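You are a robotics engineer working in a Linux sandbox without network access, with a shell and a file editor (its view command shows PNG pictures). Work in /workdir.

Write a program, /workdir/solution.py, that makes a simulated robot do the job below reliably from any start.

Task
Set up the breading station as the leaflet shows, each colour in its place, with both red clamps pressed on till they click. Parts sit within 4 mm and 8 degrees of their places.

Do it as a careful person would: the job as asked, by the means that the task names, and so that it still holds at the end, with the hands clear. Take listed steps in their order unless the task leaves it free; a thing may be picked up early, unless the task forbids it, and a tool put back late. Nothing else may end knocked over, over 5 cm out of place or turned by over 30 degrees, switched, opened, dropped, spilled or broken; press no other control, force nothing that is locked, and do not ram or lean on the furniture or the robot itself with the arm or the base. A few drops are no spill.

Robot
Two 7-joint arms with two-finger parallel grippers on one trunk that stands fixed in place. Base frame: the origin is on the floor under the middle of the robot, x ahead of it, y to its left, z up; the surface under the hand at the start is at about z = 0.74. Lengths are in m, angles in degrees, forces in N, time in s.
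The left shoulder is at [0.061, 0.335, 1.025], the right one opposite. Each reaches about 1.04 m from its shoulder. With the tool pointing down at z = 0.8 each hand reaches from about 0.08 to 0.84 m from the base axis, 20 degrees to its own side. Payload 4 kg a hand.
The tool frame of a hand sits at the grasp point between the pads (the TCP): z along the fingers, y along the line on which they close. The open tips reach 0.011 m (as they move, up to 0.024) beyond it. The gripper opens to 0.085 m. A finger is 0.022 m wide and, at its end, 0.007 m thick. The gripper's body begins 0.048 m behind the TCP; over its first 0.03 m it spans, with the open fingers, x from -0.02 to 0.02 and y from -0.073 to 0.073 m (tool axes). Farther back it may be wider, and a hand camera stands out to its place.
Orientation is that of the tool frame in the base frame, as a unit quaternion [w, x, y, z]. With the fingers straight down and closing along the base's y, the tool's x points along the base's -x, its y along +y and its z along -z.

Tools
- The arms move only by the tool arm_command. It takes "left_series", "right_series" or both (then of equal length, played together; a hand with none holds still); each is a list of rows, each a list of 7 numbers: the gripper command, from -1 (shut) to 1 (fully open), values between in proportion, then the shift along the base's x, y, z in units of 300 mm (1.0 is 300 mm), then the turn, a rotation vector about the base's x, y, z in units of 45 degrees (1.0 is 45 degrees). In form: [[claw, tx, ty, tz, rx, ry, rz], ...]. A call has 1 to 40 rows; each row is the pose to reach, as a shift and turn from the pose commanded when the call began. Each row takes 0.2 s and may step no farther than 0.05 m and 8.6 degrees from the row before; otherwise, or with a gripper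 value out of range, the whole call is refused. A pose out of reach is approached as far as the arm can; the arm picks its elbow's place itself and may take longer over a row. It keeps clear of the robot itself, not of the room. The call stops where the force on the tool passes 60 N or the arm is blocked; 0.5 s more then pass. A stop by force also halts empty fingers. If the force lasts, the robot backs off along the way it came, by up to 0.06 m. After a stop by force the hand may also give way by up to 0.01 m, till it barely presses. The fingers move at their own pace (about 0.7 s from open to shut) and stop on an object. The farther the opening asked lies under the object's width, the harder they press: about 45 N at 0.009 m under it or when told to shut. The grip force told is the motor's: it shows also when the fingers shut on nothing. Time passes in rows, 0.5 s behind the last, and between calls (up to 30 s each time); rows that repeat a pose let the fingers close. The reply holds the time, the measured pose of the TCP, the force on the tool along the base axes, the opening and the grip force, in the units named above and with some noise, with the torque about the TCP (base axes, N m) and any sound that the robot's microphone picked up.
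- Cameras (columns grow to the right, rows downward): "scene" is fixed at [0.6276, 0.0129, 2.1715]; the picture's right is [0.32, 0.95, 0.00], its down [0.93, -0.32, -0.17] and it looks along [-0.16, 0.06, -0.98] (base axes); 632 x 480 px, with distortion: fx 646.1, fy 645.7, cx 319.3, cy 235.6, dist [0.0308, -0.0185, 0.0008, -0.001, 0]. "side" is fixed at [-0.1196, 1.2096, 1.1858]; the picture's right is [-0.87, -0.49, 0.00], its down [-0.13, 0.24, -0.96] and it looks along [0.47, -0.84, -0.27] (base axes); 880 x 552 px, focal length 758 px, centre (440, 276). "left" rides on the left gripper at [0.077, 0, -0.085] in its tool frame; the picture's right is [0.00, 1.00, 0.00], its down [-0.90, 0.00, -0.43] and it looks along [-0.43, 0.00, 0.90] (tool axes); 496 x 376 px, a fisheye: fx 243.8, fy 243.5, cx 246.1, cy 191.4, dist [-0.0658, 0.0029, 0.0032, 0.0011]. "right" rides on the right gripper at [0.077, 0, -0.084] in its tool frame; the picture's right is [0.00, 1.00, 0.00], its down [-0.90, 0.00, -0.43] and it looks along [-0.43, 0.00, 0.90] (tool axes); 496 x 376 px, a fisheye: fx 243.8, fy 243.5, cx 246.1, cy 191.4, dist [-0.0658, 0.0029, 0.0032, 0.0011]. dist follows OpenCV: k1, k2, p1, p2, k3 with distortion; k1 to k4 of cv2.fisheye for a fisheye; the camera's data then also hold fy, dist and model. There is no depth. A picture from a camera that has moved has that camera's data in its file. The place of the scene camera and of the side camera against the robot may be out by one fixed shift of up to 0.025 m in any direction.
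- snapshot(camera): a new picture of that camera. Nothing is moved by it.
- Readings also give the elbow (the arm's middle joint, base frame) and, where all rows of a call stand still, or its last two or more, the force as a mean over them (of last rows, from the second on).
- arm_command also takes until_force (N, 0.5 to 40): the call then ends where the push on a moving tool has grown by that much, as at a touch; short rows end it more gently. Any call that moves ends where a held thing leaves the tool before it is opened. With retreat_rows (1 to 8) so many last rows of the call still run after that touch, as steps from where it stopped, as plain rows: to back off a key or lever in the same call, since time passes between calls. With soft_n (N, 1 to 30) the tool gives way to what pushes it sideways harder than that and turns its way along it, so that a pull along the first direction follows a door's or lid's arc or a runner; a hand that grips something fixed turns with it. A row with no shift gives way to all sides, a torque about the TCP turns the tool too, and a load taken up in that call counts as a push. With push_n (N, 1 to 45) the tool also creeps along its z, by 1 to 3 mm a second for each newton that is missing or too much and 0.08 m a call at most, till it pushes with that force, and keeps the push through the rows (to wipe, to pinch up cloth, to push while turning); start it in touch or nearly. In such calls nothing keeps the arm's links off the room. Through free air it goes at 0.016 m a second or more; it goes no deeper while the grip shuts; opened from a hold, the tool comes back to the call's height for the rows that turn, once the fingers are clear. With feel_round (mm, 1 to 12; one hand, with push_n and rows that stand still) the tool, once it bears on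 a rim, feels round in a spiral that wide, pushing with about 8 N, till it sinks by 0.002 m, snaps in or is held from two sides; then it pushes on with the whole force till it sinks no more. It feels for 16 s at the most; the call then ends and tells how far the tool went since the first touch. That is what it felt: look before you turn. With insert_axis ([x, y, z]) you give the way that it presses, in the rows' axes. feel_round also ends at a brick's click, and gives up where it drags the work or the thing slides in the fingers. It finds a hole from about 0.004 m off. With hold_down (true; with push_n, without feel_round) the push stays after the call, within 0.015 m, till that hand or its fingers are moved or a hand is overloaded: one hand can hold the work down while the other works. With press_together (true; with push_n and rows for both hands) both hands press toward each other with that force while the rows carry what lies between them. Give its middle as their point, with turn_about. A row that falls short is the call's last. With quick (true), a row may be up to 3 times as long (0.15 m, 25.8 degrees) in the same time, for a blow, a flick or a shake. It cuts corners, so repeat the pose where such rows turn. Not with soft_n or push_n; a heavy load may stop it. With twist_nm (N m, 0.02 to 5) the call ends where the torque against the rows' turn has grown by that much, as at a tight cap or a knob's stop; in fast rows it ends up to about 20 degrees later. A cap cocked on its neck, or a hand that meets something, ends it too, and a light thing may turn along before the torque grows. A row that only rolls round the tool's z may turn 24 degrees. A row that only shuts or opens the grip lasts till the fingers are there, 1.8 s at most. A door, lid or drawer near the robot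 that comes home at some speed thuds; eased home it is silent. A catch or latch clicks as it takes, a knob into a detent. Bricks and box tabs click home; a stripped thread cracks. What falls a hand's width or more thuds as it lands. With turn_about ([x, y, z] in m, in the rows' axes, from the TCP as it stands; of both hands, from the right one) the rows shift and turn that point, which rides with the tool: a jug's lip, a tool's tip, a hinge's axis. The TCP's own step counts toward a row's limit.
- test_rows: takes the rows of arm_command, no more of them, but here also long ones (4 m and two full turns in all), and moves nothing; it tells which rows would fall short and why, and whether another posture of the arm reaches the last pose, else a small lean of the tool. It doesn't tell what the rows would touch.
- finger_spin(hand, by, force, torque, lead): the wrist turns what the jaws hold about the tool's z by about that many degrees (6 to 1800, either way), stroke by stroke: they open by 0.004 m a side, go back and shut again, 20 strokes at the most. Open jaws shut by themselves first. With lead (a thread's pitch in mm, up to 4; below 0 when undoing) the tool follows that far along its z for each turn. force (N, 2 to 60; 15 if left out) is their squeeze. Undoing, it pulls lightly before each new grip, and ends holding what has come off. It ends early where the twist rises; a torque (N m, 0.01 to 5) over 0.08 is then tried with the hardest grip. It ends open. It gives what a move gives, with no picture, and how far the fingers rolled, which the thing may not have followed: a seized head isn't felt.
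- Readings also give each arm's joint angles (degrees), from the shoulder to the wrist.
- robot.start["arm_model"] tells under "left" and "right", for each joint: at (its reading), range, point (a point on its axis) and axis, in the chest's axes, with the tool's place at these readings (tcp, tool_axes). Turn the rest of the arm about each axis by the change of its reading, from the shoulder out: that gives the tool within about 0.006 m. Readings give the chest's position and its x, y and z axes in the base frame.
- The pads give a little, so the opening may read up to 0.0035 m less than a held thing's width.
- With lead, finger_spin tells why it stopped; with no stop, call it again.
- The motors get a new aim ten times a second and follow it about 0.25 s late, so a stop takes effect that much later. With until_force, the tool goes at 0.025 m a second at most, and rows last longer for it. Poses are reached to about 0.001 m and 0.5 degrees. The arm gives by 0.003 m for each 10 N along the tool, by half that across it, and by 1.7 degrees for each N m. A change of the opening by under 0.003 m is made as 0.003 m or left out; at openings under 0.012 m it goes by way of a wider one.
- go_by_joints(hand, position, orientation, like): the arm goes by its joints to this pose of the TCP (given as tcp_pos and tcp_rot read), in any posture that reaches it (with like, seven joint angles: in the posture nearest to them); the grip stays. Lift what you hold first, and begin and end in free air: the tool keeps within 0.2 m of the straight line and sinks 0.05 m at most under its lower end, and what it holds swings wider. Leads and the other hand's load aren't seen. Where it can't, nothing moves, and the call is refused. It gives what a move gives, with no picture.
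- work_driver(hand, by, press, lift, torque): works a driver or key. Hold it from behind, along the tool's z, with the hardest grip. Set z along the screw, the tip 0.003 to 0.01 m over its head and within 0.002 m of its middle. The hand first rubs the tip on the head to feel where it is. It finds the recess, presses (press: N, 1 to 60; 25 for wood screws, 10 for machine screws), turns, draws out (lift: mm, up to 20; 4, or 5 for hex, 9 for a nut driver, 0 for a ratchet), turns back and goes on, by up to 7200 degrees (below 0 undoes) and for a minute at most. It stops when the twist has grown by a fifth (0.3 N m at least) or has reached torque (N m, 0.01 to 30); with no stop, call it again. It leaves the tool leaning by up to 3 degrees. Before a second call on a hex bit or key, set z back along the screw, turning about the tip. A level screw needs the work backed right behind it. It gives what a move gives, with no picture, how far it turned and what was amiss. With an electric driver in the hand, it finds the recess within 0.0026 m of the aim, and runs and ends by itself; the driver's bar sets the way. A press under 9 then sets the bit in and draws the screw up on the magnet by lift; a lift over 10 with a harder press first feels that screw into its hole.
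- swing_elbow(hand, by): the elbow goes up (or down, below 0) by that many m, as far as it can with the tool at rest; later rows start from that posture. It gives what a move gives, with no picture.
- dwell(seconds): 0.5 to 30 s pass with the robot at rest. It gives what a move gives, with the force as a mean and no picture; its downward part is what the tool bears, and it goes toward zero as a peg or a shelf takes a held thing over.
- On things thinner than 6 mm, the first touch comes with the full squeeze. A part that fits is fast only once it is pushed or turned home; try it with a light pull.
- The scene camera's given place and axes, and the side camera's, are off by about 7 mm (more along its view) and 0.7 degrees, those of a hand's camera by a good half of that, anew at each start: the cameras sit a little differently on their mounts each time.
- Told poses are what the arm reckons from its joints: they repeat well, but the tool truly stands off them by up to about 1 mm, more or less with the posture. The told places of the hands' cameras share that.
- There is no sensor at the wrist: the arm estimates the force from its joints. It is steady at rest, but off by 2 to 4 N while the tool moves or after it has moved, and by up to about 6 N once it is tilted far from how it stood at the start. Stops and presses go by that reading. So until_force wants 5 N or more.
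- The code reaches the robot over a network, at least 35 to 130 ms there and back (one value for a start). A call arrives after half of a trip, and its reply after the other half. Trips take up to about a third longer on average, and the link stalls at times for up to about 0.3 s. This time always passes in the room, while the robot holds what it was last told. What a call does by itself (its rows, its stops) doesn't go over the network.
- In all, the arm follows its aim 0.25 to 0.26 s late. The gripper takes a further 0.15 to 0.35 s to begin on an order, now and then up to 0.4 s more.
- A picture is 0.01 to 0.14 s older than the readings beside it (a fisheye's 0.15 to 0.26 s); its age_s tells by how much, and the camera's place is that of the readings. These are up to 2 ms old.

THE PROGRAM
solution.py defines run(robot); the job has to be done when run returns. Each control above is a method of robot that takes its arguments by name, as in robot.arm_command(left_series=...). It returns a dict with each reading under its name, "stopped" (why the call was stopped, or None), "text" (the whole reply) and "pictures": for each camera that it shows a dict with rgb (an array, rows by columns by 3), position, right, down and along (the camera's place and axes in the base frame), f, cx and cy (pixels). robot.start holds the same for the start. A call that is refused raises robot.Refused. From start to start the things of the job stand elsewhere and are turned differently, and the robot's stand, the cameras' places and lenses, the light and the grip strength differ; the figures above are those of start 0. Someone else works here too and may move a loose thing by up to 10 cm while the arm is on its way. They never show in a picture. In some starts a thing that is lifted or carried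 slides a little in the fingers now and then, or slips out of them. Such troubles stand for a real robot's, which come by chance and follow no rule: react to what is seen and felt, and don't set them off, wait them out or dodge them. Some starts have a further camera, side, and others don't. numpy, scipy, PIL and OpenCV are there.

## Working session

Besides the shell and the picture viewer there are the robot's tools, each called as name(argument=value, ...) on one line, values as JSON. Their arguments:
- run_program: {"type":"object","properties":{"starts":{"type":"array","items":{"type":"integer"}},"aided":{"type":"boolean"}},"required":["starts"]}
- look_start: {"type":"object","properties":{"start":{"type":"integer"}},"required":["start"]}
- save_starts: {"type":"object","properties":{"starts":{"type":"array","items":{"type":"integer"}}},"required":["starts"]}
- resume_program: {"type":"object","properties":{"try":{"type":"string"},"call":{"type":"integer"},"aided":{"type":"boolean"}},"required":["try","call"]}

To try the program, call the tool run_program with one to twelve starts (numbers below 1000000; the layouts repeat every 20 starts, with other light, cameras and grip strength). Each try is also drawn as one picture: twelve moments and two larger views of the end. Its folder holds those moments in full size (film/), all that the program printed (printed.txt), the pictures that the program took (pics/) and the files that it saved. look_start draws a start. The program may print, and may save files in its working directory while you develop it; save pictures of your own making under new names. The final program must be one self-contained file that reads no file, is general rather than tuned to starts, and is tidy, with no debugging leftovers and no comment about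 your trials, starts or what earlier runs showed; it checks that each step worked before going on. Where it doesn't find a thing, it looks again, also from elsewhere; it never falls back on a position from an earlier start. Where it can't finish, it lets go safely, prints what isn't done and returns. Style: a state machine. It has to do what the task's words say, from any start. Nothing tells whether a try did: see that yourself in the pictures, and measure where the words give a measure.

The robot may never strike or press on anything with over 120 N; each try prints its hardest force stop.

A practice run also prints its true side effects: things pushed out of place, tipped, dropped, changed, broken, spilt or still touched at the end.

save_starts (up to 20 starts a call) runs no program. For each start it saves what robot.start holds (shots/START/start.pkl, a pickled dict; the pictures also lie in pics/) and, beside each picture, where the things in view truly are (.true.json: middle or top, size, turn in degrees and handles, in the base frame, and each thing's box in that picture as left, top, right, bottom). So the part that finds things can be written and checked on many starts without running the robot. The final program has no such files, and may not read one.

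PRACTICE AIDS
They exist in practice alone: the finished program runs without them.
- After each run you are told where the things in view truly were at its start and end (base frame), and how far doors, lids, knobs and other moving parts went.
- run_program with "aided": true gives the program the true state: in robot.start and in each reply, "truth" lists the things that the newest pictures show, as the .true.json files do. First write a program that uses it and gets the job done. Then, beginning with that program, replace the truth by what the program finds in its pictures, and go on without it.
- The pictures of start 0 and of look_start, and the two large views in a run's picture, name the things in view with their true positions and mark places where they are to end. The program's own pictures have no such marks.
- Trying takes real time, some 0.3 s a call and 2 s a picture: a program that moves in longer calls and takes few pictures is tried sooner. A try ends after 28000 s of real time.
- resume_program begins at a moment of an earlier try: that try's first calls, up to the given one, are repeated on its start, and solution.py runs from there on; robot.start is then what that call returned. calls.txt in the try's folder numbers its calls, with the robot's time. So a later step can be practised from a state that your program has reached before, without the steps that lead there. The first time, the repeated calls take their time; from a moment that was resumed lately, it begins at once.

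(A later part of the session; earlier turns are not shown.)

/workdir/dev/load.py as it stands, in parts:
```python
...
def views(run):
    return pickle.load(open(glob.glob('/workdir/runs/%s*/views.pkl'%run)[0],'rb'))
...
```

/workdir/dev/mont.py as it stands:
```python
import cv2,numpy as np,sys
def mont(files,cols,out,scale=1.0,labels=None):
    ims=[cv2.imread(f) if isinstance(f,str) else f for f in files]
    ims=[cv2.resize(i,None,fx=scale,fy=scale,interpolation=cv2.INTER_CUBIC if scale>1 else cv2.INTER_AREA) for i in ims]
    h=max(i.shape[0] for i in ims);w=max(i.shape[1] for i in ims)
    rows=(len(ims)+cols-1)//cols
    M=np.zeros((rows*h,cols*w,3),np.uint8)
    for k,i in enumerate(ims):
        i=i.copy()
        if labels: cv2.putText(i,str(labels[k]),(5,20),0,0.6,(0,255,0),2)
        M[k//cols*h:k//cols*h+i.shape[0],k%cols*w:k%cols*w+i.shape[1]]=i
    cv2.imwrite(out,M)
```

```bash
cd /workdir; cat src/g_job.py src/z_dev.py; cat dev/load.py
```

```text
# ------------------------------------------------------------------------------ the state machine

class State(Enum):
    SURVEY = auto()
    CHOOSE = auto()
    SEARCH = auto()
    APPROACH = auto()
    GRASP = auto()
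    CARRY = auto()
    INSERT = auto()
    RELEASE = auto()
    INSPECT = auto()
    REVIEW = auto()
    FINISH = auto()


class Job:
    TOUCH = 8           # the force at which a careful move stops, in N
    SETBACKS = 6        # how many a part may have before the job is given up

    def __init__(self, robot):
        self.hands = [Hand(robot, "left"), Hand(robot, "right")]
        self.bench = Bench()
        self.hand = None    # the hand at work; the other one is parked
        self.part = None
        self.plan = None
        self.hold = None    # the held part's pose in the tool's frame

    def run(self):
        state = State.SURVEY
        while state:
            state = getattr(self, state.name.lower())()

    def setback(self, why, then):
        print(f"{self.part.name}: {why}")
        self.part.setbacks += 1
        return then if self.part.setbacks < self.SETBACKS else State.FINISH

    # Moving and looking

    def travel(self, hand, target):
        """Goes to a pose, over whatever is in between and no higher than that takes."""
        points, held = hand_points(round(max(hand.asked, hand.opening), 3)), None
        if self.hold is not None:
            points, held = np.concatenate([points, carry(self.hold, self.part.shape.points)]), self.part
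        obstacles, way = self.bench.obstacles(held), hand.swing(target)
        ends = np.array([way[0][2, 3], target[2, 3]])
        for height in np.arange(ends.min(), 1.12, 0.012):
            lifts = np.linspace(*np.maximum(height - ends, 0), len(way))
            over = [hand.within_reach(shift(z=lift) @ pose) for lift, pose in zip(lifts, way)]
            if all(obstacles.clearance(carry(pose, points)) > 0.02 for pose in over):
                break
        return hand.move(*over, target)

    def use(self, hand):
        """Puts a hand to work, with the other one out of its way."""
        if hand is not self.hand:
            self.park(self.hands[hand is self.hands[0]])
            self.hand = hand

    def park(self, hand):
        pose = shift(0.3, 0.62 * hand.side, 1.05)
        roll = np.clip(hand.wrist_angles(hand.pose, hand.elbow - hand.shoulder)[1], -90, 90)
        self.travel(hand, pose @ turn(Z, hand.bearing(pose[:3, 3]) + 180 - roll) @ DOWN)

    def tour(self, stops):
        """Pictures from a row of viewpoints, each a point, the wrist's roll, a pitch and a distance."""
        views = []
        for stop in stops:
            self.travel(self.hand, self.hand.within_reach(raised(self.hand.viewpoint(*stop), 0.91), 0.02))
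            views.append(self.hand.look())
        return views

    def scan(self, middle):
        corners = ((-1, -1, 100), (-1, 1, 40), (1, 1, -40), (1, -1, -100))
        views = self.tour([(np.array([middle[0] + 0.07 * x, middle[1] + 0.05 * y, TRAY + 0.03]), roll, 12, 0.27)
                           for x, y, roll in corners])
        self.bench.identify(views, middle, 0.28)

    # The states

    def survey(self):
        """Finds the base, checks each hand's camera against it, and finds the parts beside it."""
        bench = self.bench
        for hand in self.hands:
            self.use(hand)
            if bench.base is None:
                views = self.tour([(np.array([0.5, 0.05, TABLE]), 120, 15, 0.36)])
                bench.base = bench.find_base(views, (0.5, 0.05), False).pose
            stops = ((0, 130, -15, 0.3), (120, 110, 22, 0.19), (0, 60, 25, 0.24), (-120, 0, 20, 0.19),
                     (0, -30, -15, 0.3), (110, -70, 15, 0.21), (-110, -120, 22, 0.21), (0, -135, 0, 0.27))
            views = self.tour([(carry(bench.base, (x * MM, 0, DECK * MM)), *rest) for x, *rest in stops])
            fit = bench.find_base(views, bench.base[:2, 3], True)
            if fit.support < 0.7:
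                print("The base was not found.")
                return State.FINISH
            bench.base = fit.pose
            self.scan((0.48, bench.base[1, 3] + 0.35 * hand.side))
        return State.CHOOSE

    def choose(self):
        """Picks the next part of the first step that is not complete."""
        waiting = [part for part in self.bench.parts if not part.placed]
        if not waiting:
            return State.REVIEW
        waiting = [part for part in waiting if part.step == waiting[0].step]
        for self.part in waiting:
            if not self.part.found:
                return State.SEARCH
        for self.part in waiting:
            goals = [self.part.seat @ turn(Z, angle) for angle in range(0, 360, self.part.shape.spin or 360)]
            self.plan = self.bench.plan(self.part, goals, self.hands)
            if self.plan:
                return State.APPROACH
        return self.setback("no way to take it", State.SEARCH)

    def search(self):
        part = self.part
        part.found = False
        middle = part.pose[:2, 3] if part.pose is not None else (0.48, 0.4 if part.step in (2, 6) else -0.3)
        self.use(self.hands[int(middle[1] < 0)])
        self.scan(middle)
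        return State.CHOOSE if part.found else self.setback("not found", State.CHOOSE)

    def approach(self):
        """Brings the hand over the part and makes sure that it is still there."""
        part, grasp, hand = self.part, self.plan.grasp, self.plan.hand
        self.use(hand)
        hand.asked = grasp.opening
        planned = part.pose
        for height in (0.05, 0):
            hover = shift(z=height) @ part.pose @ grasp.pose @ shift(z=-HOVER)
            if not (self.travel(hand, hand.within_reach(hover)) if height else hand.move(hover)):
                return self.setback("the hand did not get there", State.CHOOSE)
            fit = self.bench.track(part, [hand.look()])
            if fit.merit < GOOD_FIT:
                return self.setback("not where it was", State.SEARCH)
            part.pose = fit.pose
            if gap(planned, part.pose)[0] > 5 * MM:
                return self.setback("it has moved", State.CHOOSE)
        return State.GRASP

    def grasp(self):
        part, grasp, hand = self.part, self.plan.grasp, self.hand
        take = part.pose @ grasp.pose
        hand.move(take @ shift(z=-0.035), settle=1)
        hand.move(take, pace=5 * MM, until_force=self.TOUCH)
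        if gap(hand.pose, take)[0] > 3 * MM:
            hand.move(take @ shift(z=-HOVER))
            return self.setback("the fingers met something", State.SEARCH)
        hand.grip(0.0)
        self.hold = inverse(hand.pose) @ part.pose
        if abs(hand.opening - grasp.width) < 5 * MM:
            hand.move(shift(z=0.03) @ hand.pose, pace=6 * MM)
            if self.see_hold(hand.look()):
                return State.CARRY
        self.hold = None
        hand.grip(grasp.opening)
        hand.move(hand.pose @ shift(z=-HOVER))
        return self.setback("not in the fingers", State.SEARCH)

    def see_hold(self, view):
        """Finds how the part sits in the fingers, and tells whether it does."""
        part, hand = self.part, self.hand
        pads = hand.pose @ shift(z=finger_reach(hand.opening) - 0.01)
        covers = self.bench.solids(part)
        fits = [refine(part.shape, pads @ shift(z=slide) @ turn(Y, tip) @ inverse(pads) @ hand.pose @ self.hold,
                       [view], (3, 1, 3, 3, 5, 4), (5, 4, 3, 2, 1.5), covers, axes=pads)
                for slide, tip in ((0, 0), (0.006, 0), (0, -8), (0, 8))]
        fit = max(fits, key=lambda fit: fit.merit + 0.03 * (fit is fits[0]))
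        if fit.merit < 0.35:
            return False
        part.pose, self.hold = fit.pose, inverse(hand.pose) @ fit.pose
        return True

    def over_goal(self, height):
        return shift(z=height) @ self.bench.base @ self.plan.goal @ inverse(self.hold)

    def carry(self):
        """Brings the part just over its opening, checking it and the base on the way."""
        part, hand = self.part, self.hand
        for height in (0.04, 0.005):
            target = self.over_goal(part.mouth + height)
            self.travel(hand, target) if height > 0.01 else hand.move(target, pace=12 * MM)
            view = hand.look()
            if not self.see_hold(view):
                self.hold = None
                hand.grip(self.plan.grasp.opening)
                return self.setback("it slipped out", State.SEARCH)
            self.bench.track_base(view)
        return State.INSERT

    def insert(self):
        part, hand = self.part, self.hand
        hand.move(self.over_goal(part.mouth + 3 * MM), settle=1)
        hand.move(self.over_goal(0), pace=2.5 * MM, until_force=self.TOUCH)
        short = hand.pose[2, 3] - self.over_goal(0)[2, 3]
        if short > 3 * MM or part.snaps:
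            hand.follow([hand.pose], push_n=40 if part.snaps else 8, feel_round=4, insert_axis=[0, 0, -1])
        return State.RELEASE

    def release(self):
        hand = self.hand
        self.part.pose, self.hold = hand.pose @ self.hold, None
        hand.grip(self.plan.grasp.opening)
        hand.move(hand.pose @ shift(z=-0.02), pace=7 * MM, settle=0)
        hand.move(hand.pose @ shift(z=0.02 - HOVER))
        return State.INSPECT

    def inspect(self):
        part = self.part
        view = self.hand.look()
        self.bench.track_base(view)
        part.pose = self.bench.base @ self.plan.goal
        fit = self.bench.track(part, [view], (3, 3, 3, 3, 3, 4))
        distance, angle = gap(fit.pose, part.pose)
        print(f"{part.name}: {distance / MM:.1f} mm and {angle:.1f} degrees from its place")
        part.pose, part.placed = fit.pose, True
        return State.CHOOSE

    def review(self):
        return State.FINISH

    def finish(self):
        for hand in self.hands:
            self.park(hand)
        left = [part.name for part in self.bench.parts if not part.placed]
        print("Not done: " + ", ".join(left) if left else "The breading station is set up.")


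def run(robot):
    Job(robot).run()


# ---- dev wrapper
import pickle as _pk, time as _time, traceback as _tb
_LOG = open("log.txt", "w") if __name__ != "offline" else None
_VIEWS = []
_J = {}
def _log(*a): print(*a, file=_LOG, flush=True)
def _fmt(T): return 'None' if T is None else '[%.1f %.1f %.1f] h%.1f l%.1f' % (*(T[:3, 3] * 1000), heading(T), lean(T))
def _tfmt(T): return '[%.1f %.1f %.1f] h%.0f l%.0f' % (*(T[:3, 3] * 1000), heading(T @ DOWN), lean(T @ DOWN))
def _ffmt(f): return '%s sup %.2f n %d col %.2f merit %.2f' % (_fmt(f.pose), f.support, f.count, f.colour, f.merit)
_print = print
def print(*a, **k):
    _print(*a, **k)
    if 'file' not in k: _print('##', *a, file=_LOG, flush=True)
class _Robot:
    def __init__(s, r): s._r = r; s.start = r.start; s.n = 0
    def __getattr__(s, name):
        def call(**k):
            s.n += 1
            d = getattr(s._r, name)(**k)
            if name == 'snapshot':
                j = _J['job']; h = j.hands[k['camera'] == 'right']; p = dict(d['pictures'][k['camera']])
                p['png'] = cv2.imencode('.jpg', p.pop('rgb')[:, :, ::-1], [1, 97, cv2.IMWRITE_JPEG_SAMPLING_FACTOR, cv2.IMWRITE_JPEG_SAMPLING_FACTOR_444])[1]
                p.update(tool=h.pose, opening=h.opening, hand=h.name, mount=h.mount.copy(), call=s.n, state=_J.get('state'), part=j.part and j.part.name,
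                         hold=j.hold, base=j.bench.base, poses={q.name: q.pose for q in j.bench.parts}, racks=list(j.bench.racks), truth=d.get('truth'))
                _VIEWS.append(p); _log('   %d view %d' % (s.n, len(_VIEWS) - 1))
            elif name == 'arm_command':
                n = [q for q in k if q.endswith('series')][0][:-7]; rows = k[n + '_series']
                opt = {a: b for a, b in k.items() if not a.endswith('series')}
                extra = [l for l in d['text'].split('\n') if not l.startswith(('left_', 'right_', 't:', 'chest')) and l.strip() and 'joints allow' not in l]
                _log('   %d t%.0f %s %d rows %s -> %s F%s w%.1f j%s %s %s' % (s.n, d['t'], n[0], len(rows), opt or '', d[n + '_tcp_pos'], d[n + '_contact_force'], d[n + '_gripper_width'] * 1000,
                     np.round(d[n + '_joint angles']).astype(int).tolist(), ('STOPPED ' + str(d['stopped'])) if d['stopped'] else '', ' | '.join(extra)[:400]))
            else: _log('   %d %s %s' % (s.n, name, d['text'][:600]))
            return d
        return call
def _wrap(cls, name, after):
    f = getattr(cls, name)
    def g(self, *a, **k):
        r = f(self, *a, **k); after(self, r, *a, **k); return r
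    setattr(cls, name, g)
def _state(name):
    f = getattr(Job, name)
    def g(self):
        _J['state'] = name; _log('==', name, self.part.name if self.part else '', 'real %.0f' % (_time.time() - _J['t0'])); return f(self)
    setattr(Job, name, g)
for _s in State: _state(_s.name.lower())
_wrap(Bench, 'track', lambda s, r, part, *a, **k: _log('   track', part.name, _ffmt(r)))
_wrap(Bench, 'track_base', lambda s, r, *a, **k: _log('   base', _ffmt(r)))
_wrap(Bench, 'find_base', lambda s, r, v, *a, **k: _log('   find base', _ffmt(r), (v[0].mount[:3, 3] * 1000).round(2), (Rotation.from_matrix(v[0].mount[:3, :3]).as_rotvec() * 1000).round(1)))
_wrap(Bench, 'identify', lambda s, r, *a, **k: _log('   identify', '; '.join('%s %s' % (p.name, _fmt(p.pose)) if p.found else p.name + ' ?' for p in s.parts if not p.placed)))
_wrap(Bench, 'plan', lambda s, r, part, *a, **k: _log('   plan', part.name, r and '%s cost %.2f grasp %s goal %s' % (r.hand.name, r.cost, _tfmt(r.grasp.pose), _fmt(r.goal))))
def _hold(s, r, *a, **k):
    d = inverse(s.plan.grasp.pose) if s.hold is not None else None
    if d is not None:
        pads = shift(z=finger_reach(s.hand.opening) - .01); e = inverse(pads) @ s.hold @ s.plan.grasp.pose @ pads
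        _log('   hold', r, 'shift', (e[:3, 3] * 1000).round(1), 'turn', Rotation.from_matrix(e[:3, :3]).as_rotvec(degrees=True).round(1), 'best', _ffmt(max(_FITS[-4:], key=lambda f: f.merit)))
_wrap(Job, 'see_hold', _hold)
_FITS = []
_refine = refine
def refine(*a, **k):
    f = _refine(*a, **k); _FITS.append(f); return f
def run(robot):
    _J['t0'] = _time.time()
    j = _J['job'] = Job(_Robot(robot))
    try:
        _dev_setup(j)
        j.run()
    except Exception:
        print(_tb.format_exc())
    finally:
        _pk.dump(_VIEWS, open('views.pkl', 'wb'))
def _dev_setup(j): pass
import glob,pickle,sys,time
for f in sorted(glob.glob('/workdir/src/[a-y]_*.py')): exec(compile(open(f).read(),f,'exec'))
from mont import mont
def mk(pic,mount):
    T=np.eye(4);T[:3,:3]=pic['R'];T[:3,3]=pic['p'];return View(pic,T,pic['width'],mount)
def show(view,items,sc=2,covers=(),crop=None,gam=1):
    im=cv2.resize(np.clip(255*(view.image[:,:,::-1]/255)**gam,0,255).astype(np.uint8),None,fx=sc,fy=sc,interpolation=cv2.INTER_CUBIC);U=[]
    for shape,pose in items:
        e=find_edges(shape,pose,view,2.5,covers)
        if e is None: continue
        uv=(view.project(carry(pose,e.at))+.5)*sc-.5;U.append(uv)
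        for q,h,o in zip(uv,e.hit,e.offset): cv2.circle(im,(int(round(q[0])),int(round(q[1]))),1 if sc>1.5 else 0,(0,255,0) if h and abs(o)<1 else (255,0,255),-1)
    if crop and U:
        c=(np.concatenate(U).min(0)+np.concatenate(U).max(0))/2;im=cv2.getRectSubPix(im,(crop,crop),tuple(map(float,c)))
    return im
def fmt(T): return '[%.1f %.1f %.1f] h%.1f l%.1f'%(*(T[:3,3]*1000),heading(T),lean(T))
def views(run):
    return pickle.load(open(glob.glob('/workdir/runs/%s*/views.pkl'%run)[0],'rb'))
def mv(p,mount=None):
    q=dict(p);q['rgb']=cv2.imdecode(p['png'],1)[:,:,::-1].copy();v=View(q,p['tool'],p['opening'],p['mount'] if mount is None else mount);v.rec=p;return v
PARTS={p.name:p for p in station_parts()}
def covers_of(p,skip):
    return (moved(p['base'],BASE.solids) if p['base'] is not None else [])+p['racks']+[s for n,T in p['poses'].items() if T is not None and n!=skip for s in moved(T,PARTS[n].shape.solids)]
def crop(v,point,size=130,sc=4,gam=.8):
    c=v.project(np.array([point]))[0];A=np.array([[sc,0,size*sc/2-c[0]*sc],[0,sc,size*sc/2-c[1]*sc]])
    im=cv2.warpAffine(cv2.imdecode(v.rec['png'],1),A,(size*sc,size*sc),flags=cv2.INTER_CUBIC)
    return np.clip(255*(im/255)**gam,0,255).astype(np.uint8),A
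def overlay(v,shape,pose,size=130,sc=4,covers=(),dots=True,gam=.8):
    im,A=crop(v,carry(pose,shape.middle),size,sc,gam)
    e=find_edges(shape,pose,v,2.5,covers) if dots else None
    if e is not None:
        for q,h,o in zip(v.project(carry(pose,e.at))@A[:,:2].T+A[:,2],e.hit,e.offset): cv2.circle(im,(int(round(q[0])),int(round(q[1]))),1,(0,255,0) if h and abs(o)<1 else (255,0,255),-1)
    return im
```

View /workdir/start0/pics/000_scene.png

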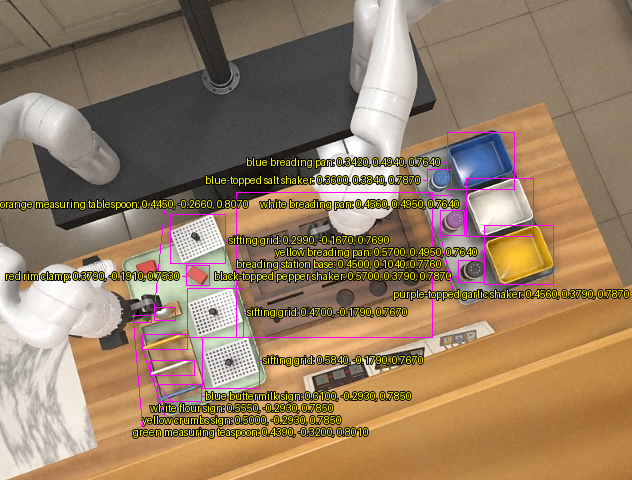

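```bash
cd /workdir; ls runs runs/005*; cat dev/tab.py | head -30; ls dev; cat dev/t6.py; cat dev/dims.py
```

```text
runs:
002_start5
003_start0
004_start0
005_start0

runs/005_start0:
calls.txt
film
film.png
l2.txt
log.txt
pics
printed.txt
solution.py
views.pkl
import json,glob,pickle,numpy as np
def truth(s):
    out=[]
    for c in ['scene','left','right','side']:
        try: T=json.load(open(f'/workdir/shots/{s}/pics/000_{c}.true.json'))['things']
        except FileNotFoundError: continue
        for t in T:
            if not any(t['name']==o['name'] and t['centre']==o['centre'] for o in out): out.append(t)
    return sorted(out,key=lambda t:(t['name'],t['centre']))
if __name__=='__main__':
  import collections
  D=collections.defaultdict(list)
  for s in range(20):
    d=pickle.load(open(f'/workdir/shots/{s}/start.pkl','rb'))
    print(s,d['left_tcp_pos'],d['right_tcp_pos'],d['left_tcp_rot'],d['chest position'], d['pictures']['scene']['position'],d['pictures']['side']['position'])
    for t in truth(s): D[t['name']].append((s,t))
  for n,L in D.items():
    print(n,set(tuple(t['size']) for s,t in L))
    print('   ',' | '.join(f"{s}:{t['centre'][0]:.3f},{t['centre'][1]:.3f},{t['foot_top_z'][0]:.3f},{t['yaw']:.0f}"+(f",T{t['tilt']}" if t['tilt'] else '') for s,t in L))
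ba.py
cam0.py
col.py
corr0.pkl
corr1.pkl
dims.py
g.py
lib0.py
load.py
m2.py
m3.py
mbase.py
meas.py
mont.py
ortho.py
t1.py
t2.py
t3.py
t4.py
t5.py
t6.py
t7.py
tab.py
from load import *
V=views(sys.argv[1]);ims=[];lab=[]
if len(sys.argv)==2:
    for i,p in enumerate(V): print(i,p['state'],p['part'],p['hand'],p['call'])
for a in sys.argv[2:]:
    p=V[int(a)];v=mv(p);sh=PARTS[p['part']].shape
    pose=p['tool']@p['hold'] if p['hold'] is not None else p['poses'][p['part']]
    ims.append(overlay(v,sh,pose,170,3,covers_of(p,p['part'])));lab.append(a+' '+p['state'])
if ims: mont(ims,3,'../view/a.png',labels=lab)
from load import *
import inspect
_edge=Shape.edge
def edge(self,at,along,one,other,paint,**k):
    f=inspect.currentframe().f_back;name=f.f_code.co_name
    g=f
    while not g.f_code.co_name.endswith('_shape'): g=g.f_back
    tag='%s@%d'%(name,g.f_lineno)+('' if name in('round_wall','corners') or name.endswith('_shape') else ' z%.1f'%at[2])
    side=np.array([*(np.array(one,float)+other)[:2],0]);
    if name in('rim','corners') and abs(side[0])>.99 and abs(side[1])<.01 and self.spin==180: tag+=' x'
    self.__dict__.setdefault('tags',{})[tuple(np.round(np.array(at,float),3))]=(tag,unit(side))
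    _edge(self,at,along,one,other,paint,**k)
Shape.edge=edge
P={p.name:p for p in station_parts()}
for n in P:
    if 'clamp' in n: P[n].shape=clamp_shape()
    if 'grid' in n: P[n].shape=grid_shape()
def clusters(run,key,reach):
    V=views(run);out=[]
    for n in P:
        if key not in n: continue
        sh=P[n].shape
        g=[i for i,p in enumerate(V) if p['part']==n and p['state']=='grasp' and p['hold'] is not None]
        if not g: continue
        a=[i for i,p in enumerate(V) if p['part']==n and p['state']=='approach' and g[0]-4<i<g[0]]
        rest=V[g[0]]['poses'][n];z0=rest[2,3]
        lv=shift(*rest[:2,3],.744)@turn(Z,heading(rest))
        if abs(z0-.744)>.002 : continue
        sv=[i for i,p in enumerate(V) if p['state']=='survey' and np.linalg.norm(p['tool'][:2,3]-lv[:2,3])<.25 and V[25]['poses'][n] is not None and gap(V[25]['poses'][n],lv)[0]<.005]
        for i in a+sv: out.append((sh,lv,V[i],n))
        H=V[g[0]]['hold']@inverse(rest)@lv
        for i in range(g[0],g[0]+3):
            if V[i]['hold'] is not None: out.append((sh,V[i]['tool']@H,V[i],n))
    return out
def solve(C,reach=3):
    rows=[];tags={}
    for k,(sh,pose,p,n) in enumerate(C):
        v=mv(p);cov=covers_of(p,n)
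        pose=refine(sh,pose,[v],(2,2,.01,.01,.01,2),(3,2),cov).pose
        e=find_edges(sh,pose,v,reach,cov)
        if e is None: continue
        for at,ac,o,h in zip(e.at,e.across,e.offset,e.hit):
            t=sh.tags.get(tuple(np.round(at/MM,3)))
            if not h or t is None: continue
            w=carry(pose,at);d=lambda u:((v.project(np.array([w+u*1e-4]))-v.project(np.array([w])))[0]@ac)*10
            rows.append((k,tags.setdefault(t[0],len(tags)),o,d(X),d(Y),d(np.cross(Z,w-pose[:3,3])*17),d(pose[:3,:3]@t[1]),d(Z)))
    nc=len(C);A=np.zeros((len(rows),3*nc+2*len(tags)));b=np.array([r[2] for r in rows]);gi=np.array([r[1] for r in rows])
    for j,r in enumerate(rows): A[j,3*r[0]:3*r[0]+3]=r[3:6];A[j,3*nc+2*r[1]:3*nc+2*r[1]+2]=r[6:8]
    pr=np.r_[np.full(3*nc,1/.5**2),np.full(2*len(tags),1/3.**2)];x=np.zeros(A.shape[1])
    for sc in (3,2,1,.7,.5,.5):
        w=1/(1+((b-A@x)/sc)**2)**2/.4**2;N=A.T*w@A+np.diag(pr);x=np.linalg.solve(N,A.T*w@b)
    sd=np.sqrt(np.diag(np.linalg.inv(N)))
    for t,j in tags.items():
        r=(b-A@x)[gi==j];print('%-28s n%4d out %+.2f(%.2f) dz %+.2f(%.2f) inl %.2f'%(t,len(r),x[3*nc+2*j],sd[3*nc+2*j],x[3*nc+2*j+1],sd[3*nc+2*j+1],np.mean(abs(r)<.7)))
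for key in sys.argv[2:]:
    print(key);solve([c for r in sys.argv[1].split(',') for c in clusters(r,key,3)])
```

View /workdir/runs/005_start0/film.png

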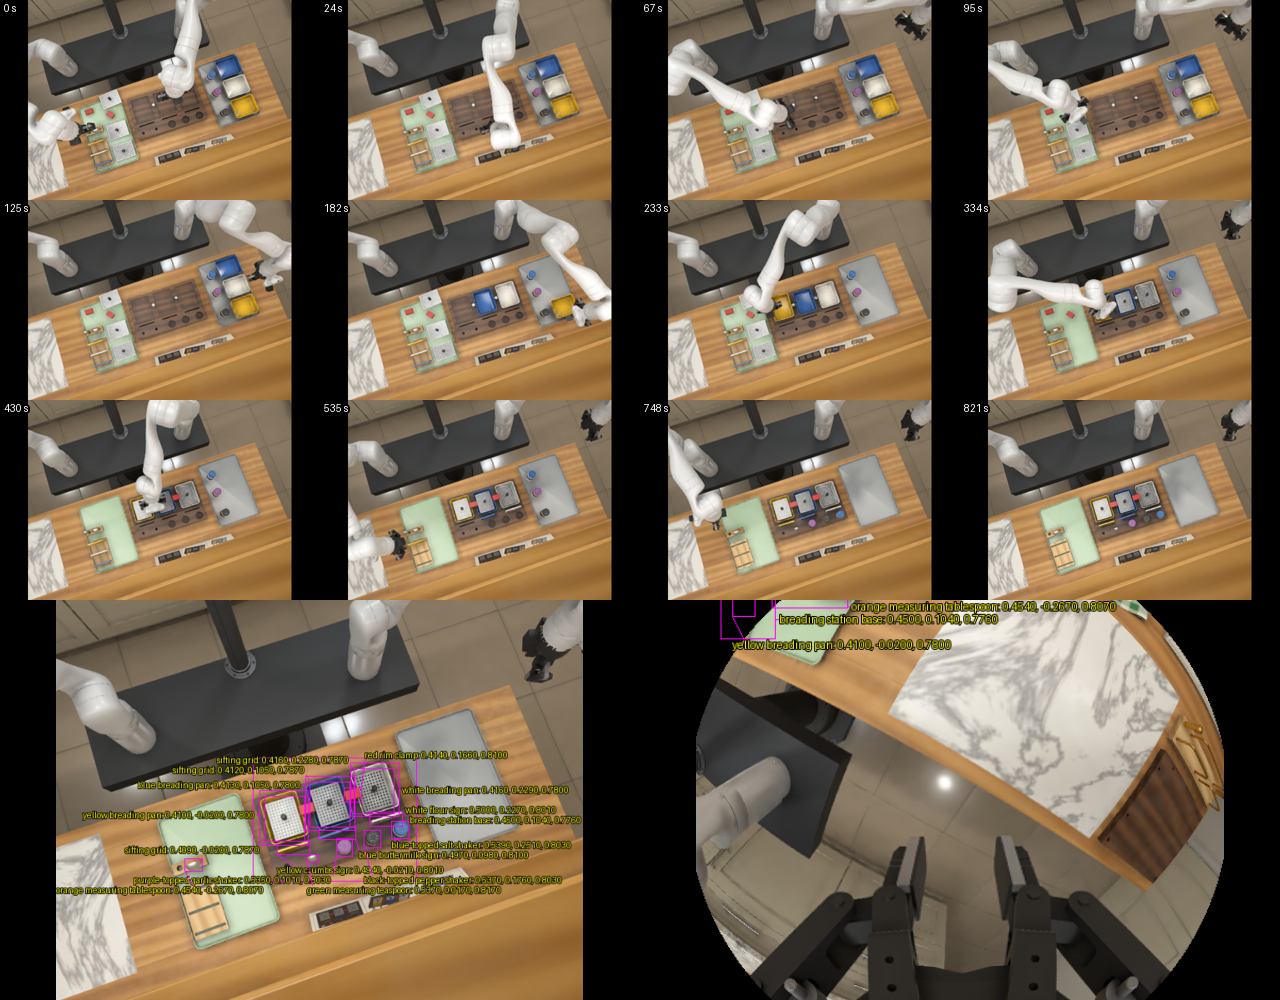

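```bash
cd /workdir/dev; python t6.py 005 | awk '{printf "%s; ", $0}'; echo; python tab.py | tail -34 | cut -c1-900
```

```text
0 survey None left 3; 1 survey None left 5; 2 survey None left 7; 3 survey None left 9; 4 survey None left 11; 5 survey None left 13; 6 survey None left 15; 7 survey None left 17; 8 survey None left 19; 9 survey None left 22; 10 survey None left 24; 11 survey None left 26; 12 survey None left 28; 13 survey None right 31; 14 survey None right 33; 15 survey None right 35; 16 survey None right 37; 17 survey None right 39; 18 survey None right 41; 19 survey None right 43; 20 survey None right 45; 21 survey None right 48; 22 survey None right 50; 23 survey None right 52; 24 survey None right 54; 25 approach white pan left 57; 26 approach white pan left 59; 27 grasp white pan left 64; 28 carry white pan left 66; 29 carry white pan left 68; 30 inspect white pan left 74; 31 approach blue pan left 76; 32 approach blue pan left 78; 33 grasp blue pan left 83; 34 carry blue pan left 85; 35 carry blue pan left 87; 36 inspect blue pan left 93; 37 approach yellow pan left 95; 38 approach yellow pan left 97; 39 grasp yellow pan left 102; 40 search yellow pan left 106; 41 search yellow pan left 108; 42 search yellow pan left 110; 43 search yellow pan left 112; 44 approach yellow pan left 115; 45 approach yellow pan left 117; 46 grasp yellow pan left 122; 47 carry yellow pan left 124; 48 carry yellow pan left 126; 49 inspect yellow pan left 132; 50 approach grid for the white pan left 134; 51 approach grid for the white pan left 136; 52 grasp grid for the white pan left 141; 53 carry grid for the white pan left 143; 54 carry grid for the white pan left 145; 55 inspect grid for the white pan left 151; 56 approach grid for the blue pan right 154; 57 approach grid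 for the blue pan right 156; 58 grasp grid for the blue pan right 161; 59 carry grid for the blue pan right 163; 60 carry grid for the blue pan right 165; 61 inspect grid for the blue pan right 171; 62 approach grid for the yellow pan right 173; 63 approach grid for the yellow pan right 175; 64 grasp grid for the yellow pan right 180; 65 carry grid for the yellow pan right 182; 66 carry grid for the yellow pan right 184; 67 inspect grid for the yellow pan right 190; 68 approach left clamp left 193; 69 approach left clamp left 195; 70 grasp left clamp left 200; 71 carry left clamp left 202; 72 carry left clamp left 204; 73 inspect left clamp left 211; 74 approach right clamp left 213; 75 approach right clamp left 215; 76 grasp right clamp left 220; 77 carry right clamp left 222; 78 carry right clamp left 224; 79 inspect right clamp left 231; 80 approach white sign right 234; 81 approach white sign right 236; 82 grasp white sign right 241; 83 carry white sign right 243; 84 carry white sign right 245; 85 inspect white sign right 252; 86 approach blue sign right 254; 87 approach blue sign right 256; 88 grasp blue sign right 261; 89 carry blue sign right 263; 90 carry blue sign right 265; 91 inspect blue sign right 272; 92 approach yellow sign right 274; 93 approach yellow sign right 276; 94 grasp yellow sign right 281; 95 carry yellow sign right 283; 96 carry yellow sign right 285; 97 inspect yellow sign right 291; 98 approach blue shaker left 294; 99 approach blue shaker left 296; 100 grasp blue shaker left 301; 101 carry blue shaker left 303; 102 carry blue shaker left 305; 103 inspect blue shaker left 311; 104 approach black shaker left 313; 105 approach black shaker left 315; 106 grasp black shaker left 320; 107 carry black shaker left 322; 108 carry black shaker left 324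; 109 inspect black shaker left 330; 110 approach purple shaker left 333; 111 approach purple shaker left 335; 112 grasp purple shaker left 340; 113 carry purple shaker left 342; 114 carry purple shaker left 344; 115 inspect purple shaker left 350; 116 approach green spoon right 354; 117 approach green spoon right 356; 118 grasp green spoon right 361; 119 carry green spoon right 363; 120 carry green spoon right 365; 121 inspect green spoon right 372; 122 approach orange spoon right 374; 123 search orange spoon right 377; 124 search orange spoon right 379; 125 search orange spoon right 381; 126 search orange spoon right 383; 127 approach orange spoon right 386; 128 search orange spoon right 388; 129 search orange spoon right 390; 130 search orange spoon right 392; 131 search orange spoon right 394; 132 search orange spoon right 397; 133 search orange spoon right 399; 134 search orange spoon right 401; 135 search orange spoon right 403; 136 search orange spoon right 406; 137 search orange spoon right 408; 138 search orange spoon right 410; 139 search orange spoon right 412; 140 search orange spoon right 415; 141 search orange spoon right 417; 142 search orange spoon right 419; 143 search orange spoon right 421; 
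14 [0.5397, 0.0612, 1.0657] [0.5404, -0.5236, 0.9977] [0.0, 0.0, 1.0, 0.0] [-0.0002, 0.0, 1.0247] [ 0.3372 -0.1543  1.8162] [0.2536 0.7327 1.2547]
15 [0.4508, 0.0904, 1.0653] [0.5009, -0.3775, 0.9909] [0.0, -0.001, 1.0, 0.0] [0.0, -0.0, 1.0249] [0.031  0.056  1.7609] [ 0.0922 -1.1503  1.1539]
16 [0.3749, 0.0296, 1.0092] [0.4847, -0.3977, 1.0378] [-0.001, 0.0, 1.0, 0.0] [0.0002, 0.0, 1.0248] [0.0779 0.3415 2.0861] [0.0512 0.7919 1.1671]
17 [0.5099, 0.1866, 1.0227] [0.4709, -0.2712, 1.0018] [-0.001, 0.0, 1.0, 0.0] [-0.0, 0.0001, 1.0247] [0.3222 0.289  1.793 ] [0.3453 1.0126 1.1158]
18 [0.4416, 0.131, 1.0442] [0.5239, -0.345, 1.0] [0.001, -0.001, 1.0, 0.0] [-0.0, -0.0002, 1.0248] [0.2081 0.4999 2.1051] [0.1882 0.9593 1.1233]
19 [0.3759, 0.0109, 0.99] [0.4445, -0.6074, 1.0503] [0.0, 0.0, 1.0, 0.0] [0.0, 0.0, 1.0249] [ 0.4343 -0.0339  1.8934] [ 0.213  -1.0001  1.211 ]
black-topped pepper shaker {(0.038, 0.038, 0.086)}
    0:0.570,0.379,0.744,-90 | 1:0.574,0.311,0.744,-95 | 2:0.623,0.276,0.744,-99 | 3:0.585,0.389,0.744,5 | 4:0.516,0.260,0.744,-93 | 5:0.525,0.271,0.744,-93 | 6:0.582,0.219,0.744,-88 | 7:0.628,0.319,0.744,-92 | 8:0.636,0.326,0.744,-97 | 9:0.639,0.323,0.744,-85 | 10:0.588,0.379,0.744,-88 | 11:0.567,0.323,0.744,-94 | 12:0.631,0.372,0.744,-96 | 13:0.486,0.420,0.744,-4 | 14:0.626,0.214,0.744,11 | 15:0.465,0.308,0.744,158 | 16:0.549,0.290,0.744,-143 | 17:0.683,0.409,0.744,-91 | 18:0.644,0.391,0.744,138 | 19:0.546,0.226,0.744,-89
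blue breading pan {(0.1, 0.125, 0.04)}
    0:0.342,0.494,0.744,0 | 1:0.356,0.444,0.744,-5 | 2:0.417,0.428,0.744,-9 | 3:0.410,0.519,0.744,-7 | 4:0.294,0.387,0.744,-3 | 5:0.303,0.398,0.744,-3 | 6:0.350,0.327,0.744,2 | 7:0.404,0.442,0.744,-2 | 8:0.424,0.469,0.744,-7 | 9:0.402,0.419,0.744,5 | 10:0.356,0.487,0.744,2 | 11:0.348,0.454,0.744,-4 | 12:0.416,0.511,0.744,-6 | 13:0.290,0.520,0.744,-1 | 14:0.456,0.320,0.744,0 | 15:0.304,0.427,0.744,-2 | 16:0.342,0.388,0.744,1 | 17:0.456,0.528,0.744,-1 | 18:0.470,0.527,0.744,-8 | 19:0.317,0.339,0.744,1
blue buttermilk sign {(0.08, 0.005, 0.082)}
    0:0.610,-0.293,0.744,-90 | 1:0.610,-0.343,0.744,-90 | 2:0.660,-0.393,0.744,-90 | 3:0.653,-0.284,0.744,-90 | 4:0.557,-0.389,0.744,-88 | 5:0.560,-0.393,0.744,-90 | 6:0.610,-0.443,0.744,-90 | 7:0.660,-0.343,0.744,-90 | 8:0.658,-0.341,0.744,-89 | 9:0.660,-0.343,0.744,-90 | 10:0.610,-0.293,0.744,-90 | 11:0.610,-0.343,0.744,-90 | 12:0.660,-0.293,0.744,-90 | 13:0.560,-0.243,0.744,-90 | 14:0.710,-0.443,0.744,-90 | 15:0.566,-0.335,0.744,-88 | 16:0.610,-0.393,0.744,-90 | 17:0.710,-0.243,0.744,-90 | 18:0.710,-0.293,0.744,-90 | 19:0.560,-0.443,0.744,-90
blue-topped salt shaker {(0.038, 0.038, 0.086)}
    0:0.360,0.384,0.744,30 | 1:0.347,0.329,0.744,-95 | 2:0.398,0.313,0.744,-99 | 3:0.380,0.413,0.744,96 | 4:0.288,0.271,0.744,-93 | 5:0.297,0.282,0.744,-93 | 6:0.354,0.211,0.744,-88 | 7:0.400,0.326,0.744,-92 | 8:0.410,0.354,0.744,-97 | 9:0.412,0.303,0.744,-85 | 10:0.360,0.371,0.744,-88 | 11:0.340,0.338,0.744,-94 | 12:0.405,0.395,0.744,-96 | 13:0.288,0.404,0.744,-91 | 14:0.456,0.204,0.744,-90 | 15:0.290,0.326,0.744,18 | 16:0.377,0.281,0.744,176 | 17:0.455,0.412,0.744,-91 | 18:0.454,0.412,0.744,-98 | 19:0.344,0.243,0.744,-77
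breading station base {(0.38, 0.225, 0.073)}
    0:0.450,0.104,0.740,-91 | 1:0.461,0.047,0.740,-87 | 2:0.489,0.001,0.740,-92 | 3:0.530,0.106,0.740,-91 | 4:0.435,0.000,0.740,-90 | 5:0.482,0.003,0.740,91 | 6:0.463,-0.053,0.740,-90 | 7:0.548,0.051,0.740,-88 | 8:0.556,0.052,0.740,-93 | 9:0.574,0.046,0.740,-89 | 10:0.502,0.098,0.740,-91 | 11:0.484,0.050,0.740,-90 | 12:0.520,0.098,0.740,-89 | 13:0.439,0.148,0.740,-87 | 14:0.591,-0.052,0.740,-90 | 15:0.450,0.050,0.740,-89 | 16:0.488,-0.008,0.740,-91 | 17:0.547,0.147,0.740,-91 | 18:0.545,0.109,0.740,-90 | 19:0.425,-0.056,0.740,-89
green measuring teaspoon {(0.027, 0.02, 0.114)}
    0:0.439,-0.320,0.744,-90 | 1:0.439,-0.370,0.744,-90 | 2:0.489,-0.420,0.744,-90 | 3:0.481,-0.311,0.744,-90 | 4:0.387,-0.423,0.744,-88 | 5:0.389,-0.420,0.744,-90 | 6:0.439,-0.470,0.744,-90 | 7:0.489,-0.370,0.744,-90 | 8:0.486,-0.370,0.744,-89 | 9:0.489,-0.370,0.744,-90 | 10:0.439,-0.320,0.744,-90 | 11:0.439,-0.370,0.744,-90 | 12:0.489,-0.320,0.744,-90 | 13:0.389,-0.270,0.744,-90 | 14:0.539,-0.470,0.744,-90 | 15:0.396,-0.368,0.744,-88 | 16:0.439,-0.420,0.744,-90 | 17:0.539,-0.270,0.744,-90 | 18:0.539,-0.320,0.744,-90 | 19:0.389,-0.470,0.744,-90
orange measuring tablespoon {(0.039, 0.026, 0.126)}
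    0:0.445,-0.266,0.743,-90,T3 | 1:0.445,-0.316,0.743,-90,T3 | 2:0.495,-0.367,0.743,-90,T3 | 3:0.487,-0.258,0.743,-90,T3 | 4:0.391,-0.370,0.743,-88,T3 | 5:0.395,-0.367,0.743,-90,T3 | 6:0.445,-0.417,0.743,-90,T3 | 7:0.495,-0.317,0.743,-90,T3 | 8:0.492,-0.317,0.743,-89,T3 | 9:0.495,-0.317,0.743,-90,T3 | 10:0.445,-0.267,0.743,-90,T3 | 11:0.445,-0.316,0.743,-90,T3 | 12:0.495,-0.266,0.743,-90,T4 | 13:0.454,-0.171,0.740,143,T90 | 14:0.545,-0.416,0.743,-90,T3 | 15:0.400,-0.315,0.743,-88,T3 | 16:0.445,-0.367,0.743,-90,T3 | 17:0.598,-0.149,0.740,138,T90 | 18:0.545,-0.266,0.743,-90,T4 | 19:0.395,-0.417,0.743,-90,T3
purple-topped garlic shaker {(0.038, 0.038, 0.086)}
    0:0.456,0.379,0.744,-90 | 1:0.428,0.338,0.744,68 | 2:0.553,0.284,0.744,-7 | 3:0.508,0.389,0.744,-97 | 4:0.402,0.265,0.744,-93 | 5:0.411,0.277,0.744,-93 | 6:0.476,0.233,0.744,-2 | 7:0.514,0.322,0.744,-92 | 8:0.561,0.351,0.744,149 | 9:0.525,0.313,0.744,-85 | 10:0.499,0.378,0.744,-1 | 11:0.501,0.327,0.744,-109 | 12:0.518,0.384,0.744,-96 | 13:0.402,0.403,0.744,-91 | 14:0.538,0.211,0.744,-89 | 15:0.379,0.327,0.744,-90 | 16:0.459,0.275,0.744,-89 | 17:0.542,0.421,0.744,37 | 18:0.567,0.397,0.744,-98 | 19:0.432,0.224,0.744,-89
red rim clamp {(0.04, 0.026, 0.019)}
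    0:0.379,-0.191,0.744,-142 | 1:0.369,-0.328,0.744,87 | 2:0.435,-0.393,0.744,-90 | 3:0.428,-0.284,0.744,-90 | 4:0.333,-0.399,0.744,-88 | 5:0.334,-0.370,0.744,-12 | 6:0.385,-0.443,0.744,-90 | 7:0.428,-0.318,0.744,-113 | 8:0.433,-0.343,0.744,-89 | 9:0.435,-0.343,0.744,-90 | 10:0.385,-0.293,0.744,-90 | 11:0.385,-0.343,0.744,-90 | 12:0.435,-0.293,0.744,-90 | 13:0.335,-0.243,0.744,-90 | 14:0.485,-0.443,0.744,-90 | 15:0.323,-0.340,0.744,-78 | 16:0.385,-0.393,0.744,-90 | 17:0.480,-0.220,0.744,22 | 18:0.485,-0.293,0.744,-90 | 19:0.347,-0.352,0.744,-88
sifting grid {(0.08, 0.104, 0.046)}
    0:0.299,-0.167,0.746,4 | 0:0.470,-0.179,0.744,0 | 0:0.584,-0.179,0.744,0 | 1:0.326,-0.236,0.744,85,T1 | 1:0.470,-0.229,0.744,0 | 1:0.584,-0.229,0.744,0 | 2:0.400,-0.291,0.744,117,T1 | 2:0.520,-0.279,0.744,0 | 2:0.634,-0.279,0.744,0 | 3:0.399,-0.170,0.744,0 | 3:0.513,-0.170,0.744,0 | 3:0.621,-0.160,0.744,93 | 4:0.293,-0.271,0.744,105,T2 | 4:0.413,-0.281,0.744,2 | 4:0.527,-0.277,0.744,2 | 5:0.305,-0.300,0.744,-89 | 5:0.420,-0.279,0.744,0 | 5:0.534,-0.279,0.744,0 | 6:0.356,-0.329,0.744,0 | 6:0.470,-0.329,0.744,0 | 6:0.584,-0.329,0.744,0 | 7:0.406,-0.229,0.744,0 | 7:0.520,-0.229,0.744,0 | 7:0.634,-0.229,0.744,0 | 8:0.402,-0.230,0.744,1 | 8:0.516,-0.229,0.744,1 | 8:0.630,-0.227,0.744,1 | 9:0.364,-0.246,0.744,72,T2 | 9:0.490,-0.218,0.744,176,T1 | 9:0.634,-0.229,0.744,0 | 10:0.356,-0.179,0.744,0 | 10:0.470,-0.179,0.744,0 | 10:0.584,-0.179,0.744,0 | 11:0.356,-0.229,0.744,0 | 11:0.466,-0.208,
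white breading pan {(0.1, 0.125, 0.04)}
    0:0.456,0.495,0.744,0 | 1:0.470,0.435,0.744,-5 | 2:0.529,0.409,0.744,-9 | 3:0.523,0.504,0.744,-7 | 4:0.407,0.381,0.744,-3 | 5:0.417,0.393,0.744,-3 | 6:0.464,0.331,0.744,2 | 7:0.517,0.438,0.744,-2 | 8:0.537,0.455,0.744,-7 | 9:0.516,0.429,0.744,5 | 10:0.470,0.491,0.744,2 | 11:0.461,0.446,0.744,-4 | 12:0.530,0.499,0.744,-6 | 13:0.404,0.519,0.744,-1 | 14:0.570,0.320,0.744,0 | 15:0.418,0.424,0.744,-2 | 16:0.456,0.391,0.744,1 | 17:0.570,0.527,0.744,-1 | 18:0.583,0.512,0.744,-8 | 19:0.431,0.340,0.744,1
white flour sign {(0.08, 0.005, 0.082)}
    0:0.555,-0.293,0.744,-90 | 1:0.555,-0.343,0.744,-90 | 2:0.605,-0.393,0.744,-90 | 3:0.598,-0.284,0.744,-90 | 4:0.502,-0.392,0.744,-88 | 5:0.505,-0.393,0.744,-90 | 6:0.555,-0.443,0.744,-90 | 7:0.605,-0.343,0.744,-90 | 8:0.603,-0.342,0.744,-89 | 9:0.605,-0.343,0.744,-90 | 10:0.555,-0.293,0.744,-90 | 11:0.555,-0.343,0.744,-90 | 12:0.605,-0.293,0.744,-90 | 13:0.505,-0.243,0.744,-90 | 14:0.655,-0.443,0.744,-90 | 15:0.511,-0.337,0.744,-88 | 16:0.555,-0.393,0.744,-90 | 17:0.655,-0.243,0.744,-90 | 18:0.655,-0.293,0.744,-90 | 19:0.505,-0.443,0.744,-90
yellow breading pan {(0.1, 0.125, 0.04)}
    0:0.570,0.495,0.744,0 | 1:0.583,0.426,0.744,-5 | 2:0.642,0.391,0.744,-9 | 3:0.636,0.490,0.744,-7 | 4:0.528,0.385,0.744,179 | 5:0.531,0.387,0.744,-3 | 6:0.577,0.335,0.744,2 | 7:0.631,0.434,0.744,-2 | 8:0.650,0.442,0.744,-7 | 9:0.629,0.438,0.744,5 | 10:0.584,0.495,0.744,2 | 11:0.575,0.438,0.744,-4 | 12:0.643,0.487,0.744,-6 | 13:0.518,0.517,0.744,-1 | 14:0.684,0.320,0.744,0 | 15:0.532,0.421,0.744,-2 | 16:0.570,0.394,0.744,1 | 17:0.684,0.525,0.744,-1 | 18:0.696,0.496,0.744,-8 | 19:0.545,0.342,0.744,1
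yellow crumbs sign {(0.08, 0.005, 0.082)}
    0:0.500,-0.293,0.744,-90 | 1:0.500,-0.343,0.744,-90 | 2:0.550,-0.393,0.744,-90 | 3:0.543,-0.284,0.744,-90 | 4:0.447,-0.394,0.744,-88 | 5:0.450,-0.393,0.744,-90 | 6:0.500,-0.443,0.744,-90 | 7:0.550,-0.343,0.744,-90 | 8:0.548,-0.342,0.744,-89 | 9:0.550,-0.343,0.744,-90 | 10:0.500,-0.293,0.744,-90 | 11:0.500,-0.343,0.744,-90 | 12:0.550,-0.293,0.744,-90 | 13:0.450,-0.243,0.744,-90 | 14:0.600,-0.443,0.744,-90 | 15:0.456,-0.339,0.744,-88 | 16:0.500,-0.393,0.744,-90 | 17:0.600,-0.243,0.744,-90 | 18:0.600,-0.293,0.744,-90 | 19:0.450,-0.443,0.744,-90
```

```bash
cd /workdir/dev; cat mont.py; python - <<'P'
from load import *
V=views('005')
idx=[22,24,87,88,90,91,72,117,118,120,122,127]
mont([cv2.imdecode(V[i]['png'],1) for i in idx],3,'../view/a.png',labels=[f"{i} {V[i]['state']} {V[i]['part']}" for i in idx])
P
```

```text
import cv2,numpy as np,sys
def mont(files,cols,out,scale=1.0,labels=None):
    ims=[cv2.imread(f) if isinstance(f,str) else f for f in files]
    ims=[cv2.resize(i,None,fx=scale,fy=scale,interpolation=cv2.INTER_CUBIC if scale>1 else cv2.INTER_AREA) for i in ims]
    h=max(i.shape[0] for i in ims);w=max(i.shape[1] for i in ims)
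    rows=(len(ims)+cols-1)//cols
    M=np.zeros((rows*h,cols*w,3),np.uint8)
    for k,i in enumerate(ims):
        i=i.copy()
        if labels: cv2.putText(i,str(labels[k]),(5,20),0,0.6,(0,255,0),2)
        M[k//cols*h:k//cols*h+i.shape[0],k%cols*w:k%cols*w+i.shape[1]]=i
    cv2.imwrite(out,M)
```

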